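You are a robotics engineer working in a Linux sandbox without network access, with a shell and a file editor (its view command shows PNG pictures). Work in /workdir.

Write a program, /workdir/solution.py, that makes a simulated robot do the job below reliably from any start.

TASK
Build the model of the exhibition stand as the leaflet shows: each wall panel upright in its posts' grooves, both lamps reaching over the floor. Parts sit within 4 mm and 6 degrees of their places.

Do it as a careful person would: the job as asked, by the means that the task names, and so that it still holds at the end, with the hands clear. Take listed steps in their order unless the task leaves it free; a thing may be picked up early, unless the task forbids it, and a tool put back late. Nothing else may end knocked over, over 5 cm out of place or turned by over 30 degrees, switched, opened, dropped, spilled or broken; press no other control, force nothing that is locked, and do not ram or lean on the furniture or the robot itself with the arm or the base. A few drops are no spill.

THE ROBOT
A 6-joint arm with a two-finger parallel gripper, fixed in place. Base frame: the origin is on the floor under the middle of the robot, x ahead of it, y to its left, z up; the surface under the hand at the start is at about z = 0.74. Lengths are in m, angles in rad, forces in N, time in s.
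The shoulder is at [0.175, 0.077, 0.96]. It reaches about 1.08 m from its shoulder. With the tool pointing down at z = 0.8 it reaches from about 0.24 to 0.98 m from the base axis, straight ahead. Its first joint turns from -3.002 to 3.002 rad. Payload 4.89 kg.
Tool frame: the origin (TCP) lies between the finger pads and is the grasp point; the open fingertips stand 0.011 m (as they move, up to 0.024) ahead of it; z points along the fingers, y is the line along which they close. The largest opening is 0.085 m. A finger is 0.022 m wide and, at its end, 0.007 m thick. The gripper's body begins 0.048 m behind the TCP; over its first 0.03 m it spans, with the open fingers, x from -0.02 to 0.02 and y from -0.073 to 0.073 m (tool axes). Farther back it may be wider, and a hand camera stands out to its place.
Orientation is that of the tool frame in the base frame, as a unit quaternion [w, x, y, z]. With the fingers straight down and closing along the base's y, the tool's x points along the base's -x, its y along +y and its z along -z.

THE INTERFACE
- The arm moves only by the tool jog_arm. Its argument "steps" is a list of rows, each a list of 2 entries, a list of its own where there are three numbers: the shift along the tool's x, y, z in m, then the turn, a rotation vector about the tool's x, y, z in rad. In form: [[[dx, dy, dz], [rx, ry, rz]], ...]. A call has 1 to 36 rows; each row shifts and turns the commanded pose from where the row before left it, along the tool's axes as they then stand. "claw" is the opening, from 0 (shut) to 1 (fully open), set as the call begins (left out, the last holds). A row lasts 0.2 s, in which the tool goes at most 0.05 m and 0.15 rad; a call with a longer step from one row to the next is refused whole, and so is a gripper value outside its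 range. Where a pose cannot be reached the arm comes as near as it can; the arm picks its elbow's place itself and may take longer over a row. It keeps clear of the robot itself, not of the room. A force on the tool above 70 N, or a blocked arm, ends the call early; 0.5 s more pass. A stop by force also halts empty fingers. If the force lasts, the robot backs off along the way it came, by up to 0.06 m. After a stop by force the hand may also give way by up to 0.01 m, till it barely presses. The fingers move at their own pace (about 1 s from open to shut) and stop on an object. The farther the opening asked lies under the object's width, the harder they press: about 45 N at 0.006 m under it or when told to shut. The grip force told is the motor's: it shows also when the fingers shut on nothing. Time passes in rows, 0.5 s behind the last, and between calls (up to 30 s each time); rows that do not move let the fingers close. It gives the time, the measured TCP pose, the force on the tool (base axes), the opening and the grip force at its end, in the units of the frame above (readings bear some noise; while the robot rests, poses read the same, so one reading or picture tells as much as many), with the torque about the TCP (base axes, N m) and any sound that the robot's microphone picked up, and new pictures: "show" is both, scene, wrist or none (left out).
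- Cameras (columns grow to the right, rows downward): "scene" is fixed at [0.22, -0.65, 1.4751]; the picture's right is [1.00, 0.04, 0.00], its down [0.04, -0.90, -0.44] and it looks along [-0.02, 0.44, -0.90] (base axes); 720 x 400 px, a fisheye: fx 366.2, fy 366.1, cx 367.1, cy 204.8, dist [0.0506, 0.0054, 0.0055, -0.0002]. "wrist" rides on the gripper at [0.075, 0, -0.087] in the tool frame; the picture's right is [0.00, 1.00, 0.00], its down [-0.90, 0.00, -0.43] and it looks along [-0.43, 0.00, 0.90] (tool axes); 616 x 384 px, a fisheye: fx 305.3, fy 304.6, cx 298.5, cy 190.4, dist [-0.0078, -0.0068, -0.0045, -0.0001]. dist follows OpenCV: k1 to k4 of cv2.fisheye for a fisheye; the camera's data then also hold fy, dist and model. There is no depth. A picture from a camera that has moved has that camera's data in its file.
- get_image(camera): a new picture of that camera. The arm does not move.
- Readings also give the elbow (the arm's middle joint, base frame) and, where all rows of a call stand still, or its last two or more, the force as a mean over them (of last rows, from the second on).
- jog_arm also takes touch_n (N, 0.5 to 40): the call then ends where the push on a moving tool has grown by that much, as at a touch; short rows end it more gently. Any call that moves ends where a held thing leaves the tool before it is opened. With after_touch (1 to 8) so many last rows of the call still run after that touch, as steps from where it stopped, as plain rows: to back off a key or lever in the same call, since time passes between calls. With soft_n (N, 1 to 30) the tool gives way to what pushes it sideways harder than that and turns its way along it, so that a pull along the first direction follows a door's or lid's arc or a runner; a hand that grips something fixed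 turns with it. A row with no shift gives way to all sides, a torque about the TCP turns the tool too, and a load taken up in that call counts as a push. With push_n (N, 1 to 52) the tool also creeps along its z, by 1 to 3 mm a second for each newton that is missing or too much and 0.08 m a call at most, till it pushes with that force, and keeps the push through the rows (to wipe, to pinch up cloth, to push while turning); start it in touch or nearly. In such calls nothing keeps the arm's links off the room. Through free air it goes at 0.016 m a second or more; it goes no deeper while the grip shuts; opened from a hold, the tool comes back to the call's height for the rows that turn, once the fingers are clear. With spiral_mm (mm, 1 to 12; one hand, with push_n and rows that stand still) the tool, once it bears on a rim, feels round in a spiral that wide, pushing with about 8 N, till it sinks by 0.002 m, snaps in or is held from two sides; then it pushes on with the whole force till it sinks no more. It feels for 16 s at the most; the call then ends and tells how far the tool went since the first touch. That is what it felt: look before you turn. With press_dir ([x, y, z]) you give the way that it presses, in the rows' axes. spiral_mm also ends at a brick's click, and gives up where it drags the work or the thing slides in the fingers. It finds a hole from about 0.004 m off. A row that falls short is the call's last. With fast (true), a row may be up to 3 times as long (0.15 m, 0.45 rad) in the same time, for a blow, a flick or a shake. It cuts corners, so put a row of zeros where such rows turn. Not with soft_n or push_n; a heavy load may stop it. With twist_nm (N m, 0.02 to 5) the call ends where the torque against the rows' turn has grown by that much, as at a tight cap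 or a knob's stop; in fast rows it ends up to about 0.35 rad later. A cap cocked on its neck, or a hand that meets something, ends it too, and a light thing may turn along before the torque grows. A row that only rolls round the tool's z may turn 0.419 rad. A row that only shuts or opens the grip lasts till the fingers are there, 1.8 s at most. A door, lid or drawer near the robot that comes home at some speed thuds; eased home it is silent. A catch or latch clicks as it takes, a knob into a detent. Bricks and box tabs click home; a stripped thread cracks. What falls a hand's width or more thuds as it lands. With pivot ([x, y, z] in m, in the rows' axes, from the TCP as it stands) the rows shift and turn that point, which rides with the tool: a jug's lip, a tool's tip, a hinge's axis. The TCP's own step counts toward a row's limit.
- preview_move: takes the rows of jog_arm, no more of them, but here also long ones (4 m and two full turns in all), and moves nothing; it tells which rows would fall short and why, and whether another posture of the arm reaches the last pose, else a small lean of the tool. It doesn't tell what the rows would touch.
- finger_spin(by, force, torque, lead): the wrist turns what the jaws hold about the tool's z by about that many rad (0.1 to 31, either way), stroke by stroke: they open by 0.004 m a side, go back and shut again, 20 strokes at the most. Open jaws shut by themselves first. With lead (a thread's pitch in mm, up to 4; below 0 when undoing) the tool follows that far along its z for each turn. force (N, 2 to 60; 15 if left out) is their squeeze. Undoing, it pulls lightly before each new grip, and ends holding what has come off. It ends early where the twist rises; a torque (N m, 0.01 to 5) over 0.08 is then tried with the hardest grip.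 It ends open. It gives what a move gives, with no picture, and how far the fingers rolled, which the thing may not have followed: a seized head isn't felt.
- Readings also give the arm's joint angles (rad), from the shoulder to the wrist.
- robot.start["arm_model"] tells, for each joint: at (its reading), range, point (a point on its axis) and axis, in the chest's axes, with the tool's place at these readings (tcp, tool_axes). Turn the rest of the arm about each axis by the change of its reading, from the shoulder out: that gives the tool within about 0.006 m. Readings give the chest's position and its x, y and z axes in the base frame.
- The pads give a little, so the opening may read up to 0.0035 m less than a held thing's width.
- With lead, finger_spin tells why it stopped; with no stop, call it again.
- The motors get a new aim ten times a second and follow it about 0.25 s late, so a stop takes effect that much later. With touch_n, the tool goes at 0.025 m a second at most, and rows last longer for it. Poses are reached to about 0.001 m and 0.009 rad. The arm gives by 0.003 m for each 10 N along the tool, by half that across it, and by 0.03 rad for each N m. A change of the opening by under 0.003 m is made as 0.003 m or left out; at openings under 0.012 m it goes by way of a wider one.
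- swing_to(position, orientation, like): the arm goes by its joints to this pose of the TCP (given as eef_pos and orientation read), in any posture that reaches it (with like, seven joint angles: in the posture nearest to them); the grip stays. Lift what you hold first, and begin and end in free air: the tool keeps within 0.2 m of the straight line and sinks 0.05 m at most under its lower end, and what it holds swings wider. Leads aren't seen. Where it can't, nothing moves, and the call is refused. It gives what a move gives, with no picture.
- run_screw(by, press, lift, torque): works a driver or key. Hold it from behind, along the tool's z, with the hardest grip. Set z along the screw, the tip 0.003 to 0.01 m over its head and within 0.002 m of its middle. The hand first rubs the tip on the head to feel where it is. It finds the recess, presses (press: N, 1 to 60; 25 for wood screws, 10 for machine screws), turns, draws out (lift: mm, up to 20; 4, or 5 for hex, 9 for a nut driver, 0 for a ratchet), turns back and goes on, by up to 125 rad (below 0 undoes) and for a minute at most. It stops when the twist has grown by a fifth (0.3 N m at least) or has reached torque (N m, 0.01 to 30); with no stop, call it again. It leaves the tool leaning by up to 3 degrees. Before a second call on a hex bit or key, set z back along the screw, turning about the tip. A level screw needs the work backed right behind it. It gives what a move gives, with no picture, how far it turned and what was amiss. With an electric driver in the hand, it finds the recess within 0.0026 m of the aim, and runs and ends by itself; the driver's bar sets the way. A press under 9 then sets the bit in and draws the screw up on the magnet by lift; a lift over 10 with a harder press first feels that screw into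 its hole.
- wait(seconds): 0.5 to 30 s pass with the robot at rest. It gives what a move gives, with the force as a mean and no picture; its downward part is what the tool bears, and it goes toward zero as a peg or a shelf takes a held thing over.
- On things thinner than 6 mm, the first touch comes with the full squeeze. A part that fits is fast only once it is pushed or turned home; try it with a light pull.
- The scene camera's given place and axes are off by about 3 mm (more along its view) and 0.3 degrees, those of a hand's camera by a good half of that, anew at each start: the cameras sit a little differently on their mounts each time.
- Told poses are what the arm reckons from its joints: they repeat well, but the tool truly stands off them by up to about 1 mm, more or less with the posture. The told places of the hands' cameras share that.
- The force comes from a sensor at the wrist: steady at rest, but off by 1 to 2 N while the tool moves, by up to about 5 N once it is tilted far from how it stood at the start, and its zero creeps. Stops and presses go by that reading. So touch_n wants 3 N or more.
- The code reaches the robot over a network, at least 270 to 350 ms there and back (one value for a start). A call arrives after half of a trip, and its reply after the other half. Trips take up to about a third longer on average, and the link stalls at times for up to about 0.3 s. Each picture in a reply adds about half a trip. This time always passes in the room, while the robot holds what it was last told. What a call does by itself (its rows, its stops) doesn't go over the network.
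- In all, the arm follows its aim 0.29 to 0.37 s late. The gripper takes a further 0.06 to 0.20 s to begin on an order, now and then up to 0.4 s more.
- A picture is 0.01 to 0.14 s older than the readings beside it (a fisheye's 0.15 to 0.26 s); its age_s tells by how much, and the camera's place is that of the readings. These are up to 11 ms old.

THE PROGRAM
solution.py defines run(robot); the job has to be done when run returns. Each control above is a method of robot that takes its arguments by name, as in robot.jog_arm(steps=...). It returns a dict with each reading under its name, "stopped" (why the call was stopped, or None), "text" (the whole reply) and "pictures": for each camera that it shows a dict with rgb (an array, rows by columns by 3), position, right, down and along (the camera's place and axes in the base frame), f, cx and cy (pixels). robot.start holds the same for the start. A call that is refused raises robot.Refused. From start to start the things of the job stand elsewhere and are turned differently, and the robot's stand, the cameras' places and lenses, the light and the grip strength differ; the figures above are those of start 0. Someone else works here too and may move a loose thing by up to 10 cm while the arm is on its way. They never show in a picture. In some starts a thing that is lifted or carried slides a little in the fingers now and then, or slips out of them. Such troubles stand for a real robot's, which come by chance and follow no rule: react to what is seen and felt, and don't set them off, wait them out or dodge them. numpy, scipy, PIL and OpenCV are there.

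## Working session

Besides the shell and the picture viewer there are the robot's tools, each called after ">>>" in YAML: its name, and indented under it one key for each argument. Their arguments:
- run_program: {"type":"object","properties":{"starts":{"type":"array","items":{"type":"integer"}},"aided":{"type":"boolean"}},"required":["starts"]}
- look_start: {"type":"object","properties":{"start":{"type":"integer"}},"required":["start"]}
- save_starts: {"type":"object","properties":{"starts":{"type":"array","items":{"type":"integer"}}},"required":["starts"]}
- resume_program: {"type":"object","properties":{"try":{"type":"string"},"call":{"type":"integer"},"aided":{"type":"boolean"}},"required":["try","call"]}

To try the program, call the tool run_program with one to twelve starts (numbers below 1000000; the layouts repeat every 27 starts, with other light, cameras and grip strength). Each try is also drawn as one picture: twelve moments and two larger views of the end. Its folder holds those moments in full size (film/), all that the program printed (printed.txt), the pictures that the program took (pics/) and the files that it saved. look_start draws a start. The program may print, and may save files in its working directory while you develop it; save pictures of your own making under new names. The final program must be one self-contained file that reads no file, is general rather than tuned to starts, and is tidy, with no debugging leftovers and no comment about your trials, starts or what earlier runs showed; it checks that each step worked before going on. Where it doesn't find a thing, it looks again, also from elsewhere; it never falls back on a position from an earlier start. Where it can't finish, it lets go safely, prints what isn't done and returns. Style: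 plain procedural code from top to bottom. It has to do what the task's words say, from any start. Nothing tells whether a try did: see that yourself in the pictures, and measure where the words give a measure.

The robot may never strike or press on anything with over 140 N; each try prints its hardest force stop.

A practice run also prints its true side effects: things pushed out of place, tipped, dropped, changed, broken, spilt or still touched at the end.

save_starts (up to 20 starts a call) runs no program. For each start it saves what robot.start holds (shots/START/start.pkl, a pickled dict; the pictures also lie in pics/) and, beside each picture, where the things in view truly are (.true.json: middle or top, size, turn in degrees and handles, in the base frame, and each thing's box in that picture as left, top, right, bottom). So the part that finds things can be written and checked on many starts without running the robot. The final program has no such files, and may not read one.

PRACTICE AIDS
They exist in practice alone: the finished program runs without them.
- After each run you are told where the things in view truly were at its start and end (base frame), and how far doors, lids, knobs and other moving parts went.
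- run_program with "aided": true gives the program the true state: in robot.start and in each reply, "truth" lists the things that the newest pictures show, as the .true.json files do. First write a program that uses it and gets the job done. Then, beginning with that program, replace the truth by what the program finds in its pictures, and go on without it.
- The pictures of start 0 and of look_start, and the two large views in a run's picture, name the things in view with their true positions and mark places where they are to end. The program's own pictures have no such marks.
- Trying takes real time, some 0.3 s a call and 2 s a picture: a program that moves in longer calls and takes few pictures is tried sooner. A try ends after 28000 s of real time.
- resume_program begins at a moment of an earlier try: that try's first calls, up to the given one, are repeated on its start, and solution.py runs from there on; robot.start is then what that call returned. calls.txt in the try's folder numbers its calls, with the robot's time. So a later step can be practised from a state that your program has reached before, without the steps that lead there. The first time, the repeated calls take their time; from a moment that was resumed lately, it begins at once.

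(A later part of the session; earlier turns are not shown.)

```bash
cd /workdir/dev; wc -l src/*; cat src/85_handle.py
```

```text
  155 src/10_geometry.py
  136 src/20_parts.py
   37 src/30_camera.py
   97 src/40_fit.py
  155 src/45_search.py
   28 src/47_calibrate.py
  144 src/50_arm.py
  103 src/60_moves.py
   63 src/65_world.py
  107 src/70_routes.py
  220 src/75_survey.py
  110 src/80_grasps.py
  262 src/85_handle.py
  147 src/87_ahead.py
   72 src/90_run.py
 1836 total


# ---------------------------------------------------------------- taking a part

def claw_for(opening):
    return float(np.clip(opening / FULL_OPENING, 0, 1))


def feel(job, goal, force, step, **options):
    """Goes straight to the goal and stops at a touch.  Tells whether it arrived."""
    return jog(job, line(job.aim, goal, step), touch_n=force, **options)


def approach(job, part, grasp):
    """Brings the open fingers before the part and makes sure that it is still there."""
    for least in (SURE, 0.35):
        view = snap(job, way_to(job, backed_off(part.pose @ grasp.taking), grasp.opening), claw=claw_for(grasp.opening))
        agreement, T = confirm(job, part, [view])
        if agreement > least:
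            part.pose = T
            return
        was = part.pose
        find_again(job, part)
        if np.abs(carry(was, SHAPES[part.kind]["corners"]).mean(0)
                  - carry(part.pose, SHAPES[part.kind]["corners"]).mean(0)).max() > 3 * MM:
            break
        part.pose = was
    raise Trouble(f"the {part.kind} was not where it had been")


def take(job, plan):
    """Grasps the plan's part and lifts it out."""
    part, grasp = plan.part, plan.grasp
    approach(job, part, grasp)
    target = part.pose @ grasp.taking
    job.bad_grasps.append(target)
    glide(job, line(job.aim, backed_off(target, BACK_OFF - 0.005)))
    part.doubtful = True
    if not feel(job, target, 5, 4 * MM):
        glide(job, line(job.aim, backed_off(target), 0.01))
        raise Trouble(f"the fingers met something on their way to the {part.kind}")
    settle_aim(job)
    jog(job, [job.aim], claw=0)
    if abs(job.width - grasp.width) > min(2.5 * MM, grasp.width / 2):
        jog(job, [job.aim], claw=claw_for(grasp.opening))
        glide(job, line(job.aim, backed_off(target), 0.01))
        raise Trouble(f"the fingers did not get the {part.kind}")
    offset = inverse(target) @ job.tool
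    job.held, job.grasp, part.doubtful = part, grasp, False
    job.hold = inverse(grasp.tool @ pose(offset[:3, 3] * (1, 0, 1)) @ turn(turn_vector(offset) * Y))
    glide(job, line(job.aim, moved(job.aim, way_out(job, part)), 0.008))


# ---------------------------------------------------------------- measuring a held part and its seat

def likeliest_slide(view, form, T, pinch):
    """The shift and turn between the pads that lays most of a held shape's edges on edges of the picture."""
    points, leverage, _, _ = edge_offsets(view, visible_edges(view, form, T, []), T, 1)
    telling = 1 - (unit(leverage) @ pinch[:3, 1]) ** 2
    chosen = np.argsort(-telling * np.random.default_rng(0).uniform(0.5, 1, len(points)))[:60]
    points, normals = carry(inverse(pinch), points[chosen]), unit(leverage[chosen])
    across = unit(project(view, carry(pinch, points) + 1e-5 * normals) - project(view, carry(pinch, points)))
    shifts = np.array(list(itertools.product(np.arange(-8, 8.1, 0.8), [0], np.arange(-4, 12.1, 0.8)))) * MM
    found = []
    for angle in np.arange(-12, 12.1, 0.4) * DEG:
        pixels = project(view, carry(pinch, carry(turn(Y * angle), points) + shifts[:, None]))
        slope = sum(sample(image, pixels) * across[:, k, None] for k, image in enumerate(slopes(view)))
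        merit = np.minimum(np.linalg.norm(slope, axis=2) / 10, 1) @ unit(telling[chosen] + 0.1) ** 2
        merit -= 0.025 * np.linalg.norm(shifts, axis=1) / MM + 0.012 * abs(angle) / DEG
        found.append((merit.max(), np.r_[shifts[merit.argmax()], Y * angle]))
    return twisted(pinch, max(found, key=lambda pair: pair[0])[1]) @ T


def measure_hold(job, view):
    """Measures how the held part sits between the fingers; gives the share of its edges that agree."""
    form, pinch = SHAPES[job.held.kind], job.tool @ pose(Z * (fingertip_ahead(job.width) - 0.008))
    T = fit([view], form, job.tool @ job.hold, (0.3, 0.6, 0.3, 0.2, 0.1, 0.2), frame=pinch)[0]
    T = likeliest_slide(view, form, T, pinch)
    T, agreement, _ = fit([view], form, T, (1, 0.3, 1, 0.1, 0.7, 0.1), frame=pinch, reaches=(2.5, 1.5, 1.5))
    job.hold = inverse(job.tool) @ T
    return agreement


def measure_floor(job, view, place):
    """Sets the floor's pose right for the neighbourhood of a seat; False if the picture does not bear it out."""
    set_floor(job, job.floor.pose)
    floor, agreement, _ = fit([view], SHAPES["floor"], job.floor.pose, (2, 2, 1, 0.1, 0.1, 0.5),
                              scenery(job, job.floor), pose((job.floor.pose @ place)[:3, 3]), (8, 4, 2.5, 1.5))
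    if agreement > 0.5:
        job.floor.pose = floor
        settle_parts(job)
    return agreement > 0.5


def measure_seat(job, view, kind, place):
    """Where a seat lies in this picture, going by the tops of the posts that are to bear the part."""
    goal, top = job.floor.pose @ place, SHAPES["post"]["high"] * Z
    shifts = []
    for post in job.things:
        if post.kind == "post" and post.seat is not None and place[2, 3] > (FLOOR_TOP - 1) * MM:
            along, across, _ = np.abs((inverse(place) @ post.seat)[:3, 3])
            if along < SHAPES[kind]["high"][0] + 8 * MM and across < 8 * MM:
                T = fit([view], SHAPES["post"], post.pose, (0.6, 0.6, 0.3, 0.2, 0.2, 1), scenery(job, post),
                        post.pose @ pose(top), (2.5, 1.5))[0]
                shifts.append(carry(T, top) - carry(post.pose, top))
    return moved(goal, np.mean(shifts or [Z], axis=0) * (1, 1, 0))


# ---------------------------------------------------------------- putting a part in

def steer(job, wanted):
    """Brings the held part's underside to the wanted pose.  The arm moves by whole millimetres and
    half degrees, so a slight lean has to make up the fractions."""
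    leans = list(itertools.product((0, -1, 1), (0, -1, 1), [0])) if PARTS[job.held.kind].end == 0 else [(0, 0, 0)]
    glide(job, line(job.aim, wanted @ inverse(job.hold), 0.008))
    expected = job.tool
    for _ in range(3):
        part = job.tool @ job.hold
        twist = turn_vector(wanted @ inverse(part)) / (0.5 * DEG)
        options = []
        for lean in leans:
            step = turned_about(job.tool[:3, 3], (twist.round() + lean) * 0.5 * DEG)
            miss = (wanted - step @ part)[:3, 3] / MM
            options.append((np.linalg.norm((miss - miss.round())[:2]) + 0.06 * np.abs(lean).sum(),
                            moved(step, miss.round() * MM)))
        left, step = min(options, key=lambda pair: pair[0])
        if np.linalg.norm((wanted - part)[:2, 3]) / MM < max(left + 0.15, 0.3) and abs(twist[2]) < 0.7:
            break
        aim = step @ between(expected, job.tool, 0.5) @ inverse(expected) @ job.aim
        expected = step @ job.tool
        jog(job, [aim])


def height_over(job, goal):
    """How far the held part's underside lies over the goal, at its lowest and at its highest."""
    corners = SHAPES[job.held.kind]["corners"]
    wanted = carry(goal, corners)[:, 2]
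    heights = (carry(job.tool @ job.hold, corners)[:, 2] - wanted)[wanted < wanted.min() + 2 * MM]
    return heights.min(), heights.max()


def poke(job, goal, depth):
    """Lowers the held part straight down; True if it comes to sit at the goal.  A panel that catches on
    a post turns between the fingers before that can be felt, so its entry is checked in a picture."""
    def lower_to(height, force, step):
        return feel(job, moved(job.aim, Z * (height - height_over(job, goal)[1])), force, step)

    if depth > 0.015 and not lower_to(depth - 4 * MM, 4, MM):
        return False
    if job.held.kind in PANELS:
        measure_hold(job, snap(job))
        if height_over(job, goal)[1] > depth - 2 * MM:
            return False
    if depth > 0.015:
        lower_to(4 * MM, 7, 3 * MM)
    lower_to(-3 * MM, 5 if depth < 0.008 else 8, MM)
    if job.held.kind == "post" and 2.5 * MM < height_over(job, goal)[1] < depth - 4 * MM:
        lower_to(-6 * MM, 18, MM)
    return np.mean(height_over(job, goal)) < 2.5 * MM


def try_to_seat(job, goal, depth, attempt):
    """One try at the goal, aimed a little differently each time.  After a miss the part is lifted clear again,
    unless it has wedged in its seat: then it slides home once it is let go."""
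    dither = np.r_[job.chance.normal(0, min(0.12 * attempt, 0.7) * MM, 2), 0]
    glide(job, line(job.aim, moved(goal, Z * (depth + HOVER)) @ inverse(job.hold), 0.008))
    steer(job, moved(goal, Z * (depth + 3 * MM) + dither))
    if poke(job, goal, depth):
        return True
    if height_over(job, goal)[1] < depth - 4 * MM:
        glide(job, [moved(job.aim, Z * 3 * MM)])
        if not feel(job, moved(job.aim, Z * (depth - height_over(job, goal)[0])), 10, 4 * MM):
            feel(job, moved(job.aim, -Z * (height_over(job, goal)[1] + 3 * MM)), 25, MM)
            return True
    rise = depth + HOVER + 0.02 * PARTS[job.held.kind].end - height_over(job, goal)[0]
    glide(job, line(job.aim, moved(job.aim, Z * rise), 0.008))
    return False


def sighting_pose(job, goal, depth):
    """A tool pose just over the goal, and if there is room, so far aside that the part leaves it in view."""
    over = moved(goal, Z * depth) @ inverse(job.hold)
    boxes, obstacles = laden_boxes(job.width, job.held.kind, job.hold), obstacles_but(job, job.held)
    aside = job.chance.choice((-1, 1)) * job.chance.uniform(0.015, 0.02) * (depth > 0.008)
    for side, height in ((aside, 0.02), (-aside, 0.02), (aside, HOVER), (-aside, HOVER), (0, 0.02), (0, HOVER)):
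        T = moved(over, Z * height + side * over[:3, 1])
        if room(job, [T, moved(over, Z * height)], boxes, obstacles).min() > 4 * MM:
            break
    return T


def put_in(job, place):
    """Carries the held part to its seat and works it in."""
    part = job.held
    depth = PARTS[part.kind].depth
    for attempt in range(14):
        sight = sighting_pose(job, job.floor.pose @ place, depth)
        if apart(job.aim, sight)[0] > 0.05:
            above = lifts(job, sight, laden_boxes(job.width, part.kind, job.hold), obstacles_but(job, part))
            glide(job, way_to(job, above[min(1, len(above) - 1)]))
        feel(job, sight, 5, 4 * MM)
        view = snap(job)
        measure_hold(job, view)
        if not measure_floor(job, view, place):
            find_again(job, job.floor)
            continue
        goal = measure_seat(job, view, part.kind, place)
        if try_to_seat(job, goal, depth, attempt):
            return
    raise Trouble(f"the {part.kind} does not go in")


def let_go(job):
    """Opens the fingers a little and draws them off the part; gives a picture of it."""
    job.held.doubtful, job.held = True, None
    jog(job, [job.aim], claw=claw_for(job.grasp.opening))
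    return snap(job, line(job.aim, backed_off(job.aim), 0.01))


def set_down(job, goal):
    """Stands the held part on the bench, or back in its rack, and lets go."""
    part, depth = job.held, depth_in_rack(job, goal)
    over = moved(goal, Z * (depth + 0.02))
    glide(job, way_to(job, over @ inverse(job.hold)))
    for attempt in range(8):
        measure_hold(job, snap(job))
        if try_to_seat(job, goal, depth, attempt):
            break
    else:
        feel(job, moved(job.aim, -Z * 0.03), 4, 2 * MM)
    part.pose = goal
    agreement, T = confirm(job, part, [let_go(job)])
    if agreement > SURE:
        part.pose, part.doubtful = T, False


def build_in(job, plan, place):
    """Takes a part, puts it on its seat and checks it.  It stays doubtful unless the picture shows it there."""
    part = plan.part
    take(job, plan)
    put_in(job, place @ plan.spin)
    job.bad_grasps.pop()
    part.seat = place @ plan.spin
    settle_parts(job)
    view = let_go(job)
    measure_floor(job, view, part.seat)
    agreement, T = confirm(job, part, [view])
    part.doubtful = agreement < SURE or not np.less(apart(T, part.pose), (3 * MM, 4 * DEG)).all()


def free_hand(job):
    """After a failed step: a part that is still held goes back to where it came from.
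    One that has slipped out is looked for first where it came from, or on the seat under it."""
    part = job.held
    if has_hold(job):
        set_down(job, part.pose)
        return
    for kind, place in open_tasks(job):
        if kind == part.kind and np.linalg.norm((job.floor.pose @ place - job.tool @ job.hold)[:2, 3]) < 5 * MM:
            part.seat = place
    settle_parts(job)
    let_go(job)
```

```bash
cd /workdir/runs/023_start245; sed -n '1,280p' log.txt | grep -v "best " | cut -c1-170 | awk 'NR>=1' | sed -n '20,230p'
```

```text
[33]   confirm lamp 1 0.87 [1.66 0.42 0.19] [-0.15  0.28  0.25]
[33] ===== ['plinth'] held None doubt [] 230 s
[34]   plan beam 0.9 [-60.     0.    32.16] [  0. 180.   0.] 0.028
[35]   confirm beam 1 0.96 [ 0.35  0.67 -0.3 ] [ 0.05 -0.45 -0.04]
[39]   took 9.9 [0.09 0.   0.15] [0.   0.23 0.  ]
[39]   SET_DOWN beam [853.6 180.2 738.5] yaw 7.0 tilt [0. 0.]
[41]   hold 0.57 [-0.86  0.42 -0.43] [ 0.01  0.18 -0.02]
[43]   steer 1 [ 0.28 -0.54  0.91] [ 0.04 -0.63 -0.06]
[44]   POKE beam True [ 0.01 -0.41  0.14] [ 0.06 -0.28 -0.06] [-0.2, 0.2, 1.7]
[46]   confirm beam 1 0.96 [-0.1  -0.68 -1.38] [ 0.03 -0.5  -0.14]
[46] ===== ['plinth'] held None doubt [] 312 s
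[46]   DRAW [-26.59 -35.06  -0.  ] [545.6 640.2 738.5] yaw -51.7 tilt [0. 0.]
[47]   floor True 0.98 [-0.48  0.16  0.16] [-0.01 -0.02  0.  ]
[53]   drawn [-27.18 -37.26   0.  ] [0. 0. 0.] [518.3 603.  738.5] yaw -51.7 tilt [0. 0.]
[53] ===== ['plinth'] held None doubt ['floor'] 369 s
[56]   confirm floor 3 0.14 [-9.81  6.48 -0.14] [-1.31  0.51  1.01]
[56] ===== ['plinth'] held None doubt [] 381 s
[57]   plan plinth 0.5 [-0.    0.   57.87] [  0. 180.   0.] 0.04
[58]   confirm plinth 1 0.72 [ 1.52 -1.06  1.63] [-0.13 -0.26 -2.78]
[62]   took 22.1 [-0.07  0.    0.27] [ 0.   -0.13  0.  ]
[66]   hold 0.7 [ 0.73  0.44 -0.84] [ 0.16 -0.05 -0.01]
[66]   floor True 0.93 [ 0.2   0.43 -0.06] [ 0.01  0.05 -0.  ]
[69]   steer 2 [-0.2  -0.14  0.17] [ 0.11 -0.45  0.03]
[70]   POKE plinth True [ 0.28 -0.01  0.17] [ 0.11 -0.45  0.03] [-0.7, -0.1, 4.5]
[72]   floor True 0.95 [0.29 0.01 0.21] [-0.05 -0.02  0.01]
[72]   confirm plinth 1 0.76 [-0.63  0.08  0.7 ] [-0.09  0.21 -0.04]
[72] ===== ['tower'] held None doubt [] 429 s
[73]   plan tower 0.1 [-0.    0.   67.51] [  0. 180.   0.] 0.046
[74]   confirm tower 1 0.86 [ 0.03  0.73 -0.39] [ 0.04  0.32 -0.03]
[78]   took 28.1 [-0.62  0.   -0.  ] [0.   0.23 0.  ]
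[79]    STOPPED stopped in row 27: the held thing left the tool; the commanded pose is now the measured one [0.0, 0.5, 0.8] 0.0
[79]   TROUBLE in do_next the tower slipped out of the fingers
[79] ===== ['tower'] held tower doubt [] 456 s
[81] ===== ['table'] held None doubt ['tower'] 460 s
[84]   confirm tower 3 0.24 [ 1.75 -2.97 -5.39] [ 0.97  1.74 -0.16]
[84] ===== ['tower'] held None doubt [] 483 s
[85]   plan tower 7.3 [-0.   -9.26 71.03] [-110.4   110.4    29.58] 0.046
[87]   confirm tower 1 0.66 [-0.58  0.35  0.32] [ 0.58  0.3  -0.09]
[91]   took 28.1 [-0.   -1.26  0.05] [-0.1  0.  -0. ]
[91]   SET_DOWN tower [421.6 456.2 738.5] yaw -59.5 tilt [0. 0.]
[94]   hold 0.6 [ 0.62  0.37 -0.23] [ 0.02 -0.43 -0.01]
[99]   steer 4 [0.14 0.57 3.56] [ 0.49 -0.38 -0.24]
[100]   POKE tower False [-0.02  0.55  6.61] [ 0.1  -0.42 -0.17] [0.1, -0.1, 1.7]
[102]   hold 0.63 [ 0.23  0.08 -0.42] [-0.1  -0.2   0.09]
[107]   steer 4 [0.04 0.8  3.17] [0.92 0.08 0.08]
[108]   POKE tower False [-0.13  0.26  6.27] [0.2  0.05 0.04] [0.2, 0.2, 1.5]
[110]   hold 0.69 [-0.16 -0.05  0.02] [ 0.08 -0.08 -0.08]
[115]   steer 4 [-0.1   0.94  3.54] [0.96 0.24 0.07]
[116]   POKE tower False [0.07 0.93 6.5 ] [ 0.65  0.47 -0.02] [0.0, 0.3, 0.4]
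[118]   hold 0.65 [-0.35  0.03  0.36] [ 0.12  0.23 -0.12]
[123]   steer 4 [-0.06  0.45  3.42] [0.34 0.42 0.17]
[124]   POKE tower False [0.48 0.86 6.49] [0.13 0.62 0.08] [-0.2, -0.6, 1.2]
[126]   hold 0.7 [-0.09  0.08  0.06] [ 0.03 -0.01 -0.05]
[131]   steer 4 [-0.36  1.07  3.4 ] [0.27 0.19 0.  ]
[132]   POKE tower False [0.52 0.67 6.35] [-0.11  0.07 -0.03] [0.2, 0.3, 0.7]
[134]   hold 0.69 [ 0.23  0.01 -0.43] [-0.   -0.25 -0.01]
[139]   steer 4 [0.12 1.18 3.35] [ 0.94 -0.04 -0.02]
[140]   POKE tower False [-1.34 -0.27  6.42] [ 0.69  0.29 -0.05] [0.5, 0.0, 1.1]
[142]   hold 0.7 [ 0.06  0.02 -0.26] [ 0.14 -0.11 -0.09]
[147]   steer 4 [0.28 1.09 3.36] [ 1.04 -0.26 -0.25]
[148]   POKE tower False [-0.05  1.78  6.53] [ 0.78  0.16 -0.17] [-0.2, -0.9, 1.0]
[150]   hold 0.72 [-0.32  0.06  0.33] [ 0.05  0.36 -0.04]
[155]   steer 4 [0.51 0.9  3.1 ] [ 0.78 -0.03 -0.02]
[156]   POKE tower False [-0.3   0.76  6.15] [0.36 0.32 0.01] [-0.3, -0.4, 0.7]
[160]   confirm tower 1 0.76 [-0.89 -0.77  0.48] [ 0.3  -0.06 -0.64]
[160] ===== ['tower'] held None doubt [] 664 s
[161]   plan tower 0.2 [-0.    0.   67.51] [  0. 180.   0.] 0.046
[162]   confirm tower 1 0.71 [ 0.22 -0.27 -0.31] [-0.46 -0.14  0.89]
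[166]   took 28.1 [0.34 0.   0.71] [ 0.  -0.2  0. ]
[169]   hold 0.69 [-1.35  0.59 -2.84] [ 0.2   0.04 -0.01]
[169]   floor True 0.93 [-0.55  0.14  0.15] [-0.04  0.08  0.06]
[172]   steer 2 [-0.01 -0.02  0.26] [ 0.86 -0.11  0.1 ]
[173]   POKE tower False [-0.02 -0.03  8.76] [ 0.86 -0.11  0.1 ] [0.1, 0.6, 1.0]
[176]   hold 0.78 [ 0.59  0.05 -0.89] [ 0.13 -0.24  0.02]
[176]   floor True 0.93 [0.17 0.01 0.08] [ 0.04 -0.07  0.06]
[179]   steer 2 [0.02 0.28 0.16] [-0.07  0.35 -0.12]
[180]   POKE tower False [-0.07  0.1   9.05] [-0.14  0.49 -0.12] [0.4, -0.1, 0.9]
[183]   hold 0.66 [-0.03  0.04 -1.61] [0.08 0.63 0.06]
[183]   floor True 0.9 [ 0.23 -0.04 -0.05] [-0.06 -0.01 -0.  ]
[185]   steer 1 [0.33 0.05 1.62] [ 0.3  -0.   -0.17]
[186]   POKE tower False [ 0.18  0.23 10.52] [ 0.44  0.07 -0.02] [0.5, -0.2, 1.5]
[189]   hold 0.7 [-0.46  0.1   0.68] [0.01 0.18 0.08]
[189]   floor True 0.92 [ 0.21  0.04 -0.23] [-0.02  0.04 -0.  ]
[193]   steer 3 [ 0.17 -0.2   0.59] [ 0.27 -0.33 -0.25]
[194]   POKE tower False [ 0.17 -0.22  4.78] [ 0.3  -0.22 -0.25] [0.3, 0.1, 1.1]
[197]   hold 0.66 [-0.17  0.04  0.25] [0.11 0.1  0.05]
[197]   floor True 0.91 [-0.13  0.09  0.12] [ 0.04  0.01 -0.  ]
[202]   steer 4 [0.36 0.12 1.12] [ 0.01 -0.2  -0.05]
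[203]   POKE tower False [ 0.43  0.85 10.12] [-0.1  -0.16 -0.05] [0.9, 0.8, 1.9]
[206]   hold 0.68 [-0.05  0.01  0.09] [-0.01  0.05  0.02]
[206]   floor True 0.91 [-0.32 -0.04  0.16] [-0.01  0.01 -0.09]
[208]   steer 1 [-0.07  0.24  1.27] [ 0.13 -0.2   0.03]
[209]   POKE tower False [-0.58 -0.18 10.17] [ 0.13 -0.2   0.03] [0.5, 0.2, 1.2]
[212]   hold 0.65 [-0.12 -0.    0.19] [-0.01  0.08  0.04]
[212]   floor True 0.91 [-0.11 -0.14 -0.1 ] [ 0.   -0.    0.01]
[214]   steer 1 [-0.1   0.01  0.99] [ 0.14 -0.11 -0.02]
[215]   POKE tower False [0.42 0.68 9.99] [ 0.04 -0.08 -0.02] [0.7, 0.0, 1.2]
[218]   hold 0.65 [ 0.04 -0.02 -0.02] [0.   0.04 0.01]
[218]   floor True 0.89 [-0.01 -0.12  0.1 ] [ 0.01  0.01 -0.02]
[223]   steer 4 [-0.48  0.22 -1.1 ] [-0.05 -0.26 -0.01]
[224]   POKE tower False [ 0.88 -0.1   3.9 ] [-0.37 -0.15 -0.01] [0.1, 0.2, 1.1]
[227]   hold 0.66 [-0.02 -0.   -0.04] [ 0.01 -0.09  0.04]
[227]   floor True 0.93 [ 0.23 -0.1   0.02] [-0.03 -0.    0.03]
[231]   steer 3 [-0.03  0.06  0.82] [-0.13 -0.31 -0.08]
[232]   POKE tower False [-0.7   0.12  9.71] [-0.02  0.01 -0.08] [0.6, 0.0, 1.1]
[235]   hold 0.65 [-0.06  0.01  0.13] [0.02 0.08 0.02]
[235]   floor True 0.89 [-0.22  0.11 -0.21] [ 0.   -0.   -0.04]
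[240]   steer 4 [-0.41  0.32  1.01] [-0.37 -0.52 -0.06]
[241]   POKE tower False [-0.39  1.02 10.02] [-0.41 -0.63  0.05] [0.7, -0.5, 1.2]
[244]   hold 0.61 [ 0.23 -0.02 -0.35] [ 0.01 -0.12 -0.01]
[244]   floor True 0.93 [0.2  0.13 0.12] [ 0.04 -0.04 -0.02]
[247]   steer 2 [ 0.27 -0.08  1.13] [0.16 0.05 0.08]
[248]   POKE tower False [-0.35 -0.38 10.13] [0.16 0.05 0.08] [0.6, 0.0, 1.8]
[251]   hold 0.68 [-0.03  0.    0.05] [ 0.02  0.06 -0.01]
[251]   floor True 0.92 [-0.05  0.09 -0.07] [0.   0.02 0.02]
[253]   steer 1 [-0.06  0.35  1.24] [ 0.14  0.09 -0.04]
[254]   POKE tower False [-0.24  1.59 10.24] [ 0.14  0.09 -0.04] [-0.1, 0.2, 0.6]
[257]   hold 0.7 [ 0.03  0.   -0.01] [0.02 0.02 0.01]
[257]   floor True 0.95 [-0.03 -0.18  0.03] [ 0.    0.   -0.01]
[262]   steer 4 [1.12 0.22 0.84] [-0.11 -0.55  0.06]
[263]   POKE tower False [ 2.15 -0.3   9.83] [-0.03 -0.33 -0.05] [0.8, 0.0, 1.5]
[266]   hold 0.62 [-0.13  0.    0.19] [-0.02  0.06  0.  ]
[266]   floor True 0.93 [ 0.17 -0.03  0.02] [-0.08  0.04 -0.02]
[271]   steer 4 [-0.38 -0.08  0.71] [-0.07 -0.02  0.08]
[272]   POKE tower False [ 0.02 -0.68  9.71] [0.11 0.16 0.08] [0.4, -0.6, 0.8]
[273]   TROUBLE in do_next the tower does not go in
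[273] ===== ['tower'] held tower doubt [] 885 s
[273]   SET_DOWN tower [420.3 456.3 738.7] yaw -59.2 tilt [0.  0.3]
[274]    STOPPED stopped in row 7: the held thing left the tool; the commanded pose is now the measured one [0.0, 0.3, 0.2] 0.0
[274]    SOUND heard: thud
[274]   TROUBLE in do_next the tower slipped out of the fingers
[274] ===== ['tower'] held tower doubt [] 888 s
[276] ===== ['table'] held None doubt ['tower'] 891 s
[279]   confirm tower 3 0.17 [ 0.75 -0.19 -4.87] [0.14 1.36 2.69]
[279] ===== ['tower'] held None doubt [] 916 s
[280]   plan tower 5.0 [ -0.   -13.43  75.76] [-90.73  90.73  52.38] 0.046
[281]   confirm tower 1 0.93 [-0.68  2.16 -0.43] [0.95 0.07 0.03]
[285]   took 28.1 [0.   0.66 0.51] [ 0.06 -0.   -0.  ]
[285]   SET_DOWN tower [205.6 672.2 738.5] yaw -25.3 tilt [0. 0.]
[288]   hold 0.87 [-0.19  0.52 -0.32] [ 0.16  0.11 -0.23]
[293]   steer 4 [0.23 0.07 1.4 ] [ 1.08 -0.17 -0.26]
[294]   POKE tower False [ 0.5  -0.5   4.39] [ 0.64 -0.39 -0.23] [0.7, -0.2, -0.3]
[296]   hold 0.83 [3.08 0.12 2.37] [-0.04 -0.32  0.07]
[299]   steer 2 [-0.21 -0.09  0.45] [ 0.27  0.02 -0.25]
[300]   POKE tower True [-0.42  0.29  0.05] [ 0.27  0.02 -0.25] [1.2, -0.9, -0.1]
[302]   confirm tower 1 0.8 [-0.48  0.64  0.08] [ 1.45  0.16 -0.32]
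[302] ===== ['tower'] held None doubt [] 995 s
[303]   plan tower 0.2 [-0.    0.   67.51] [  0. 180.   0.] 0.046
[304]   confirm tower 1 0.94 [ 0.82 -0.85  0.02] [-1.49 -0.02  0.4 ]
[308]   took 28.1 [-0.46  0.    0.33] [ 0. -0.  0.]
[311]   hold 0.72 [-0.31  0.44  0.62] [ 0.27  0.05 -0.06]
[311]   floor True 0.92 [-0.1   0.16  0.05] [-0.1   0.12  0.07]
[314]   steer 2 [0.09 0.06 0.  ] [-0.49  0.04 -0.08]
[315]   POKE tower True [ 0.11  0.04 -0.6 ] [-0.34  0.11 -0.08] [0.6, -0.3, 4.9]
[317]   floor True 0.98 [ 0.12 -0.13 -0.1 ] [ 0.08 -0.    0.  ]
[317]   confirm tower 1 0.93 [-0.28  0.13 -0.39] [-0.06  0.27 -0.17]
[317] ===== ['table'] held None doubt [] 1047 s
[318]   plan table 0.1 [-0.    0.   58.95] [  0. 180.   0.] 0.052
[319]   confirm table 1 0.84 [-0.28  0.49  0.38] [-0.23  0.15 -1.11]
[323]   took 33.5 [-0.74  0.    0.7 ] [ 0.   -0.03  0.  ]
[326]   hold 0.73 [-0.43  0.33  0.82] [ 0.2 -0.4  0. ]
[326]   floor True 0.96 [-0.03 -0.36  0.18] [-0.05 -0.04  0.03]
[331]   steer 4 [0.02 0.34 0.16] [-0.09 -0.04 -0.07]
[332]   POKE table True [ 0.32  0.32 -0.74] [ 0.06  0.03 -0.07] [-0.1, -1.3, 5.0]
[334]   floor True 0.97 [0.08 0.11 0.06] [ 0.01 -0.05 -0.02]
[334]   confirm table 1 0.87 [ 0.17 -0.32 -1.01] [-0.17  0.04  1.31]
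[334] ===== ['counter'] held None doubt [] 1095 s
[335]   plan counter 0.2 [-0.    0.   58.47] [  0. 180.   0.] 0.046
[336]   confirm counter 1 0.82 [-0.18  0.7  -0.29] [ 0.07  0.09 -0.09]
[340]   took 27.6 [-0.5  0.   0. ] [0.   0.16 0.  ]
[343]   hold 0.83 [-0.78  0.37  0.16] [0.1  0.53 0.03]
[343]   floor True 0.96 [ 0.04  0.34 -0.21] [ 0.02 -0.07 -0.02]
[348]   steer 4 [-0.09  0.41 -0.24] [-0.04  0.23 -0.07]
[349]   POKE counter True [ 0.25  0.52 -0.45] [-0.04  0.23 -0.07] [0.3, -0.4, 1.4]
[351]   floor True 0.85 [-0.06  0.34  0.11] [0.05 0.01 0.02]
[351]   confirm counter 1 0.78 [-0.09  0.36 -0.66] [ 0.16 -0.28 -0.06]
[351] ===== ['post'] held None doubt [] 1131 s
[352]   plan post 3.8 [ -0.    -0.54 145.05] [-122.05  122.05   10.68] 0.033
[353]   confirm post 1 0.74 [-0.44 -1.22  0.13] [-0.34  0.02  0.6 ]
[357]   took 16.1 [-0.   -0.76  0.6 ] [-0.01  0.    0.  ]
[360]   hold 0.78 [-0.46  0.57 -0.54] [ 0.3  -0.28 -0.01]
[360]   floor True 0.97 [0.12 0.64 0.29] [ 0.08 -0.05  0.06]
[363]   steer 2 [ 0.05 -0.04 -0.43] [-0.79 -0.06  0.14]
[366]   POKE post True [-0.2   0.42 -0.54] [-0.42 -0.05  0.03] [0.0, -0.9, 8.1]
[368]   floor True 0.91 [-0.47 -0.14 -0.51] [-0.    0.06 -0.11]
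[368]   confirm post 1 0.82 [-0.12 -0.64  0.07] [-0.2  -0.04 -0.32]
[368] ===== ['post'] held None doubt [] 1187 s
[369]   plan post 0.5 [ -0.    -0.54 145.05] [-122.05  122.05   10.68] 0.033
[370]   confirm post 1 0.8 [-0.57 -0.86  0.39] [-0.19 -0.11  0.49]
[374]   took 16.1 [-0.   -1.07  0.99] [-0.18  0.    0.  ]
[377]   hold 0.47 [3.39 0.73 5.14] [ 0.5   2.5  -0.08]
[377]   floor True 0.95 [ 0.48  0.23 -0.12] [-0.02 -0.04  0.09]
[378]   TROUBLE in do_next the arm did not arrive: it fell short
[378] ===== ['post'] held post doubt [] 1223 s
[378]   SET_DOWN post [808.6 483.8 742. ] yaw -44.4 tilt [0.2 0.3]
[380]   hold 0.22 [-5.07 -0.2  -4.05] [ 0.11  3.21 -0.04]
[385]   steer 4 [ 0.85  0.77 -0.76] [ 0.19  0.16 -0.12]
[386]   POKE post False [-2.24  0.17 26.84] [0.15 0.66 0.06] [-0.2, -0.2, 1.6]
[388]   hold 0.51 [ 1.62 -0.08 -0.63] [-0.29 -4.07  0.1 ]
[390]   steer 1 [ 0.1  -0.14 -0.57] [-0.07  0.02 -0.07]
[391]   POKE post False [-0.21 -0.2  26.52] [ 0.04 -0.02 -0.08] [0.8, -0.5, 1.2]
[393]   hold 0.53 [-0.51  0.05 -0.28] [0.03 1.36 0.  ]
[395]   steer 1 [-0.18 -0.1  -0.09] [ 0.04 -0.11 -0.11]
[396]   POKE post False [ 0.39 -0.07 27.21] [ 0.04 -0.11 -0.11] [0.7, 0.1, 1.0]
[398]   hold 0.51 [ 0.12 -0.06 -0.09] [-0.1  -0.31  0.03]
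[403]   steer 4 [-0.38  0.04  0.37] [ 0.6   0.   -0.12]
[404]   POKE post False [-0.09 -0.1  27.27] [ 0.55 -0.1  -0.13] [0.9, -0.3, 0.8]
[406]   hold 0.52 [ 0.29 -0.02  0.49] [-0.01 -1.11 -0.01]
[408]   steer 1 [-0.17 -0.19 -0.16] [ 0.01 -0.17  0.04]
[409]   POKE post False [ 0.53 -0.65 26.23] [ 0.01 -0.17  0.04] [0.5, 0.1, 1.4]
[411]   hold 0.54 [-0.78  0.03 -0.44] [ 0.11 -0.15 -0.03]
```

```bash
cd /workdir/dev; cat src/60_moves.py src/65_world.py src/70_routes.py
```

```text
# ---------------------------------------------------------------- moving

class Trouble(Exception):
    """A step that did not work out."""


def take_reply(job, reply):
    job.reply = reply
    w, x, y, z = reply["orientation"]
    job.tool = pose(reply["eef_pos"], Rotation.from_quat([x, y, z, w]).as_matrix())
    job.width = reply["grip_width"]


def has_hold(job):
    return job.width > job.grasp.width / 2


def jog(job, poses, **options):
    """Runs through the poses, one row each, and keeps track of where the arm is aimed."""
    for first in range(0, len(poses), 36):
        stations = [job.aim] + list(poses[first:first + 36])
        steps = [inverse(A) @ B for A, B in zip(stations, stations[1:])]
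        rows = [[step[:3, 3].round(7).tolist(), turn_vector(step).round(7).tolist()] for step in steps]
        now = {key: value for key, value in options.items() if key != "show" or first + 36 >= len(poses)}
        take_reply(job, job.robot.jog_arm(steps=rows, **now))
        job.aim = stations[-1]
        distance, angle = apart(job.tool, job.aim)
        arrived = not job.reply["stopped"] and distance < 8 * MM and angle < 0.06
        if not arrived:
            fine = [between(A, B, share) for A, B in zip(stations, stations[1:]) for share in np.linspace(0, 1, 26)]
            job.aim = min(fine, key=lambda T: np.dot(apart(T, job.tool), (1, 0.05)))
        if job.held and not has_hold(job):
            raise Trouble(f"the {job.held.kind} slipped out of the fingers")
        if not arrived:
            return False
    return True


def settle_aim(job):
    """In free air the arm stands within a millimetre and half a degree of its aim."""
    shift = job.tool[:3, 3] - job.aim[:3, 3]
    twist = turn_vector(job.tool @ inverse(job.aim))
    job.aim = pose(job.aim[:3, 3] + shift - np.clip(shift, -0.9 * MM, 0.9 * MM),
                   turn(twist - np.clip(twist, -0.007, 0.007))[:3, :3] @ job.aim[:3, :3])


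def line(A, B, step=0.04):
    distance, angle = apart(A, B)
    count = int(max(distance / step, angle / (3.3 * step))) + 1
    return [between(A, B, (k + 1) / count) for k in range(count)]


def arc(arm, A, B, step=0.04):
    """Poses from A to B, evenly in the joints."""
    ends = joints_for(arm, [A, B])[0]
    count = 1
    while True:
        poses = arm_frames(arm, np.linspace(*ends, count + 1))[3]
        sizes = np.array([apart(P, Q) for P, Q in zip(poses, poses[1:])]) / (step, 3.3 * step)
        if sizes.max() <= 1.1:
            return list(poses[1:-1]) + [B]
        count = int(count * sizes.max()) + 1


def glide(job, poses, **options):
    """A move through free air, which has to arrive."""
    arrived = jog(job, poses, **options)
    settle_aim(job)
    if not arrived:
        raise Trouble("the arm did not arrive: " + (job.reply["stopped"] or "it fell short"))


def snap(job, poses=(), **options):
    """Takes a picture with the wrist camera, after a move if one is given."""
    last = poses[-1] if len(poses) else job.aim
    glide(job, list(poses) + [last] * 4, show="wrist", **options)
    picture = job.reply["pictures"]["wrist"]
    return {"rgb": picture["rgb"], "tool": job.tool, "eye": job.tool @ job.mount, "opening": job.width,
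            "focal": np.array([picture["f"], picture["fy"]]), "centre": np.array([picture["cx"], picture["cy"]]),
            "lens": np.r_[picture["dist"][::-1], 1.0], "gain": job.gain}


def polar(job, radius, bearing, z):
    return np.r_[job.arm["foot"][:2] + radius * np.array([np.cos(bearing), np.sin(bearing)]), z]


def bearing_of(job, point):
    """The distance and the direction of a point from the arm's first axis."""
    x, y = point[:2] - job.arm["foot"][:2]
    return np.hypot(x, y), np.arctan2(y, x)


def begin(robot):
    job = SimpleNamespace(robot=robot, arm=arm_sizes(robot.start), gain=np.ones(3), level=0.74, things=[],
                          held=None, floor=None, bench=None, floor_drawn=False, bad_grasps=[],
                          chance=np.random.default_rng(0))
    take_reply(job, robot.start)
    job.tool[:3, :3] = Rotation.from_matrix(np.transpose(robot.start["arm_model"]["tool_axes"])).as_matrix()
    job.aim = job.tool
    job.mount = inverse(job.tool) @ camera_pose(robot.start["pictures"]["wrist"])
    return job


# ---------------------------------------------------------------- what stands where

@dataclass(eq=False)
class Thing:
    kind: str
    pose: np.ndarray
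    seat: np.ndarray = None
    doubtful: bool = False


def outline_boxes(kind, T):
    """Boxes round a thing of this kind and pose."""
    form = SHAPES[kind]
    if kind == "leaflet":
        slope = form["high"] - form["low"]
        slanted = T @ turn(X * np.arctan2(slope[2], slope[1]))
        return [bounds((-0.215, 0, -0.05), (0.215, np.hypot(*slope[1:]) + 0.01, 0.006), slanted)]
    if kind in ("lamp", "beam"):
        return [bounds(body["corners"].min(0), body["corners"].max(0), T) for body in form["solids"]]
    return [bounds(form["low"], form["high"], T)]


def scenery(job, *without):
    """The things that can hide something from the camera."""
    return [(SHAPES[thing.kind]["solids"], job.tool @ job.hold if thing is job.held else thing.pose)
            for thing in job.things if thing not in without]


def obstacles_but(job, *without):
    bench = bounds((-3, -3, job.level - 0.5), (3, 3, job.level))
    return [bench] + [b for thing in job.things if thing not in without for b in outline_boxes(thing.kind, thing.pose)]


def laden_boxes(opening, kind=None, hold=None):
    return hand_boxes(opening) + (outline_boxes(kind, hold) if kind else [])


def settle_parts(job):
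    """What is built on the floor goes with it."""
    for thing in job.things:
        if thing.seat is not None:
            thing.pose = job.floor.pose @ thing.seat


def set_floor(job, T):
    job.floor.pose = flat_pose(T[0, 3], T[1, 3], job.level, yaw_of(T))
    settle_parts(job)


def spare(job, kind):
    return [thing for thing in job.things if thing.kind == kind and thing.seat is None]


def open_tasks(job):
    """The empty seats in the leaflet's order.  Within one of its steps the far ones come first."""
    def nearness(task):
        return -bearing_of(job, (job.floor.pose @ task[1])[:3, 3])[0] if job.floor else 0

    taken = [thing.seat[:3, 3] for thing in job.things if thing.seat is not None]
    return [(kind, place) for step in STEPS for kind, place in sorted(step, key=nearness)
            if not any(np.allclose(place[:3, 3], spot) for spot in taken)]


# ---------------------------------------------------------------- ways through the room

def room(job, poses, boxes, obstacles):
    """The clearance at each of the tool's poses; below 0 also where it is out of reach."""
    joints, reach = joints_for(job.arm, poses)
    return np.where(reach > 0, clearance(job.arm, joints, boxes, obstacles), -1.0)


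def joint_span(first, second):
    """About how far the hand goes between two sets of joint angles."""
    return np.linalg.norm((second - first) * (0.8, 0.8, 0.5, 0.35, 0.35, 0.15), axis=-1)


def lifts(job, T, boxes, obstacles):
    """Poses straight above T to which the way is free."""
    column = [moved(T, Z * height) for height in np.arange(0, 0.255, 0.01)]
    free = room(job, column, boxes, obstacles)
    top = max(np.logical_and.accumulate(free >= min(free[0] - MM, 4 * MM)).sum() - 1, 0)
    return [column[k] for k in (0, 4, 8, 13, 19) if k < top] + [column[top]]


def clear_test(job, ends, boxes, obstacles, margin):
    """A test for joint moves: they keep the margin, or gain it on leaving an end that has less."""
    at_ends = clearance(job.arm, ends, boxes, obstacles)

    def is_clear(first, second):
        joints = np.linspace(first, second, int(joint_span(first, second) / 0.01) + 2)
        wanted = np.min([free - MM + 0.08 * joint_span(end, joints) for end, free in zip(ends, at_ends)], axis=0)
        return (clearance(job.arm, joints, boxes, obstacles) >= np.clip(wanted, 2.5 * MM, margin)).all()

    return is_clear


def detour(job, ends, is_clear):
    """Grows trees of clear joint moves from both ends till they meet; gives the corners between, or None."""
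    chance = np.random.default_rng(0)
    trees = [[[ends[0]]], [[ends[1]]]]
    for k in range(300):
        grown, other = trees[k % 2], trees[1 - k % 2]
        wish = ends[0] + np.clip(chance.uniform(-0.5, 1.5), 0, 1) * (ends[1] - ends[0])
        wish = wish + chance.normal((0, -0.25, 0.15, 0, 0, 0), (0.15, 0.2, 0.3, 0.35, 0.2, 0.4))
        path = min(grown, key=lambda path: joint_span(path[-1], wish))
        new = path[-1] + (wish - path[-1]) * min(chance.uniform(0.04, 0.3) / joint_span(path[-1], wish), 1)
        joints, reach = joints_for(job.arm, arm_frames(job.arm, new)[3])
        if reach[0] > 0 and np.allclose(joints[0], new, atol=0.01) and is_clear(path[-1], new):
            grown.append(path + [new])
            meeting = min(other, key=lambda path: joint_span(path[-1], new))
            if is_clear(new, meeting[-1]):
                corners = (path + [new] + meeting[::-1])[::1 - 2 * (k % 2)]
                for j in range(len(corners) - 2, 0, -1):
                    if is_clear(corners[j - 1], corners[j + 1]):
                        del corners[j]
                return list(arm_frames(job.arm, corners)[3][1:-1])
    return None


def route(job, A, B, boxes, obstacles):
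    """The corners of a clear way: straight up from A, by the joints, and straight down to B.  Or None."""
    def cost(pair):
        lowest = [min((T @ frame)[2, 3] - np.abs((T @ frame)[2, :3]) @ half for frame, half in boxes) for T in pair]
        too_low = np.maximum(job.level + 0.19 - np.array(lowest), 0).sum()
        return pair[0][2, 3] + pair[1][2, 3] + too_low * min(30 * apart(A, B)[0], 4)

    if joints_for(job.arm, B)[1][0] <= 0:
        return None
    ups, downs = lifts(job, A, boxes, obstacles), lifts(job, B, boxes, obstacles)
    for up, down in sorted(itertools.product(ups, downs), key=cost):
        ends = joints_for(job.arm, [up, down])[0]
        if clear_test(job, ends, boxes, obstacles, 20 * MM)(*ends):
            return [A, up, down, B]
    ends = joints_for(job.arm, [ups[-1], downs[-1]])[0]
    for margin in (20 * MM, 8 * MM):
        corners = detour(job, ends, clear_test(job, ends, boxes, obstacles, margin))
        if corners is not None:
            return [A, ups[-1], *corners, downs[-1], B]
    return None


def way_to(job, goal, opening=None):
    """The rows of a clear way from here to the goal, with a rest at each corner."""
    if job.held:
        boxes = laden_boxes(job.width, job.held.kind, job.hold)
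    else:
        boxes = hand_boxes(job.width) + hand_boxes(opening or job.width)[3:]
    corners = route(job, job.aim, goal, boxes, obstacles_but(job, job.held))
    if corners is None:
        raise Trouble("there is no clear way")
    rows = []
    for k, (A, B) in enumerate(zip(corners, corners[1:])):
        if max(apart(A, B)) > 1e-6:
            upright = k in (0, len(corners) - 2)
            rows += (line(A, B, 0.03) if upright else arc(job.arm, A, B, 0.04 if len(corners) == 4 else 0.025))
            rows += [B] * 2
    return rows[:-2]


def robot_allows(job, poses):
    """Whether the robot's own body leaves room for the arm on the way through these poses."""
    stations = [job.aim] + poses
    steps = [inverse(A) @ B for A, B in zip(stations, stations[1:])]
    rows = [[step[:3, 3].tolist(), turn_vector(step).tolist()] for step in steps]
    try:
        return "robot's body" not in job.robot.preview_move(steps=rows)["text"]
    except job.robot.Refused:
        return True
```

```bash
cd /workdir/runs/023_start245; awk '{ if ($1+0>=46 && $1+0<=53 || ($1 ~ /^\[/ && 0)) print }' jogs.txt | cut -c1-260 | head -20; head -3 jogs.txt | cut -c1-260
```

```text
46 9 {'show': 'wrist'} [0.7924, 0.1719, 0.8197] [0.7, -0.3, -0.5] [0.04, 0.09, 0.0] 0.0281 
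47 34 {'show': 'wrist', 'claw': 1} [0.5147, 0.6129, 0.8083] [0.7, 0.5, 0.9] [-0.07, 0.09, 0.01] 0.0848 
48 3 {} [0.5146, 0.6137, 0.7848] [0.2, 0.4, 0.7] [-0.05, 0.02, 0.02] 0.0848 
49 16 {'touch_n': 5} [0.5144, 0.6142, 0.7715] [-0.7, 0.3, 3.3] [-0.11, -0.09, 0.0] 0.0853 
50 1 {} [0.5146, 0.6141, 0.7736] [0.6, -0.1, 0.0] [0.02, 0.08, 0.01] 0.0848 
51 12 {'touch_n': 35} [0.4872, 0.5765, 0.7773] [2.1, 2.8, 5.0] [-0.07, 0.07, 0.0] 0.0855 
52 1 {} [0.4873, 0.5765, 0.7772] [-1.9, -0.1, 6.0] [-0.04, -0.02, 0.0] 0.0861 
53 5 {} [0.4867, 0.5763, 0.8088] [0.4, -0.2, 0.2] [0.03, 0.05, 0.0] 0.0848 
1 5 {'claw': 1} [0.5242, 0.286, 1.1503] [0.3, -0.1, 0.1] [0.02, 0.04, -0.01] 0.0853 
2 9 {'show': 'wrist', 'claw': 1} [0.4854, 0.2622, 1.2002] [0.1, -0.3, 0.0] [0.04, 0.0, 0.0] 0.0853 
3 8 {'show': 'wrist', 'claw': 1} [0.6128, 0.3078, 1.1497] [0.1, 0.1, 1.1] [-0.01, 0.01, 0.0] 0.0853 
```

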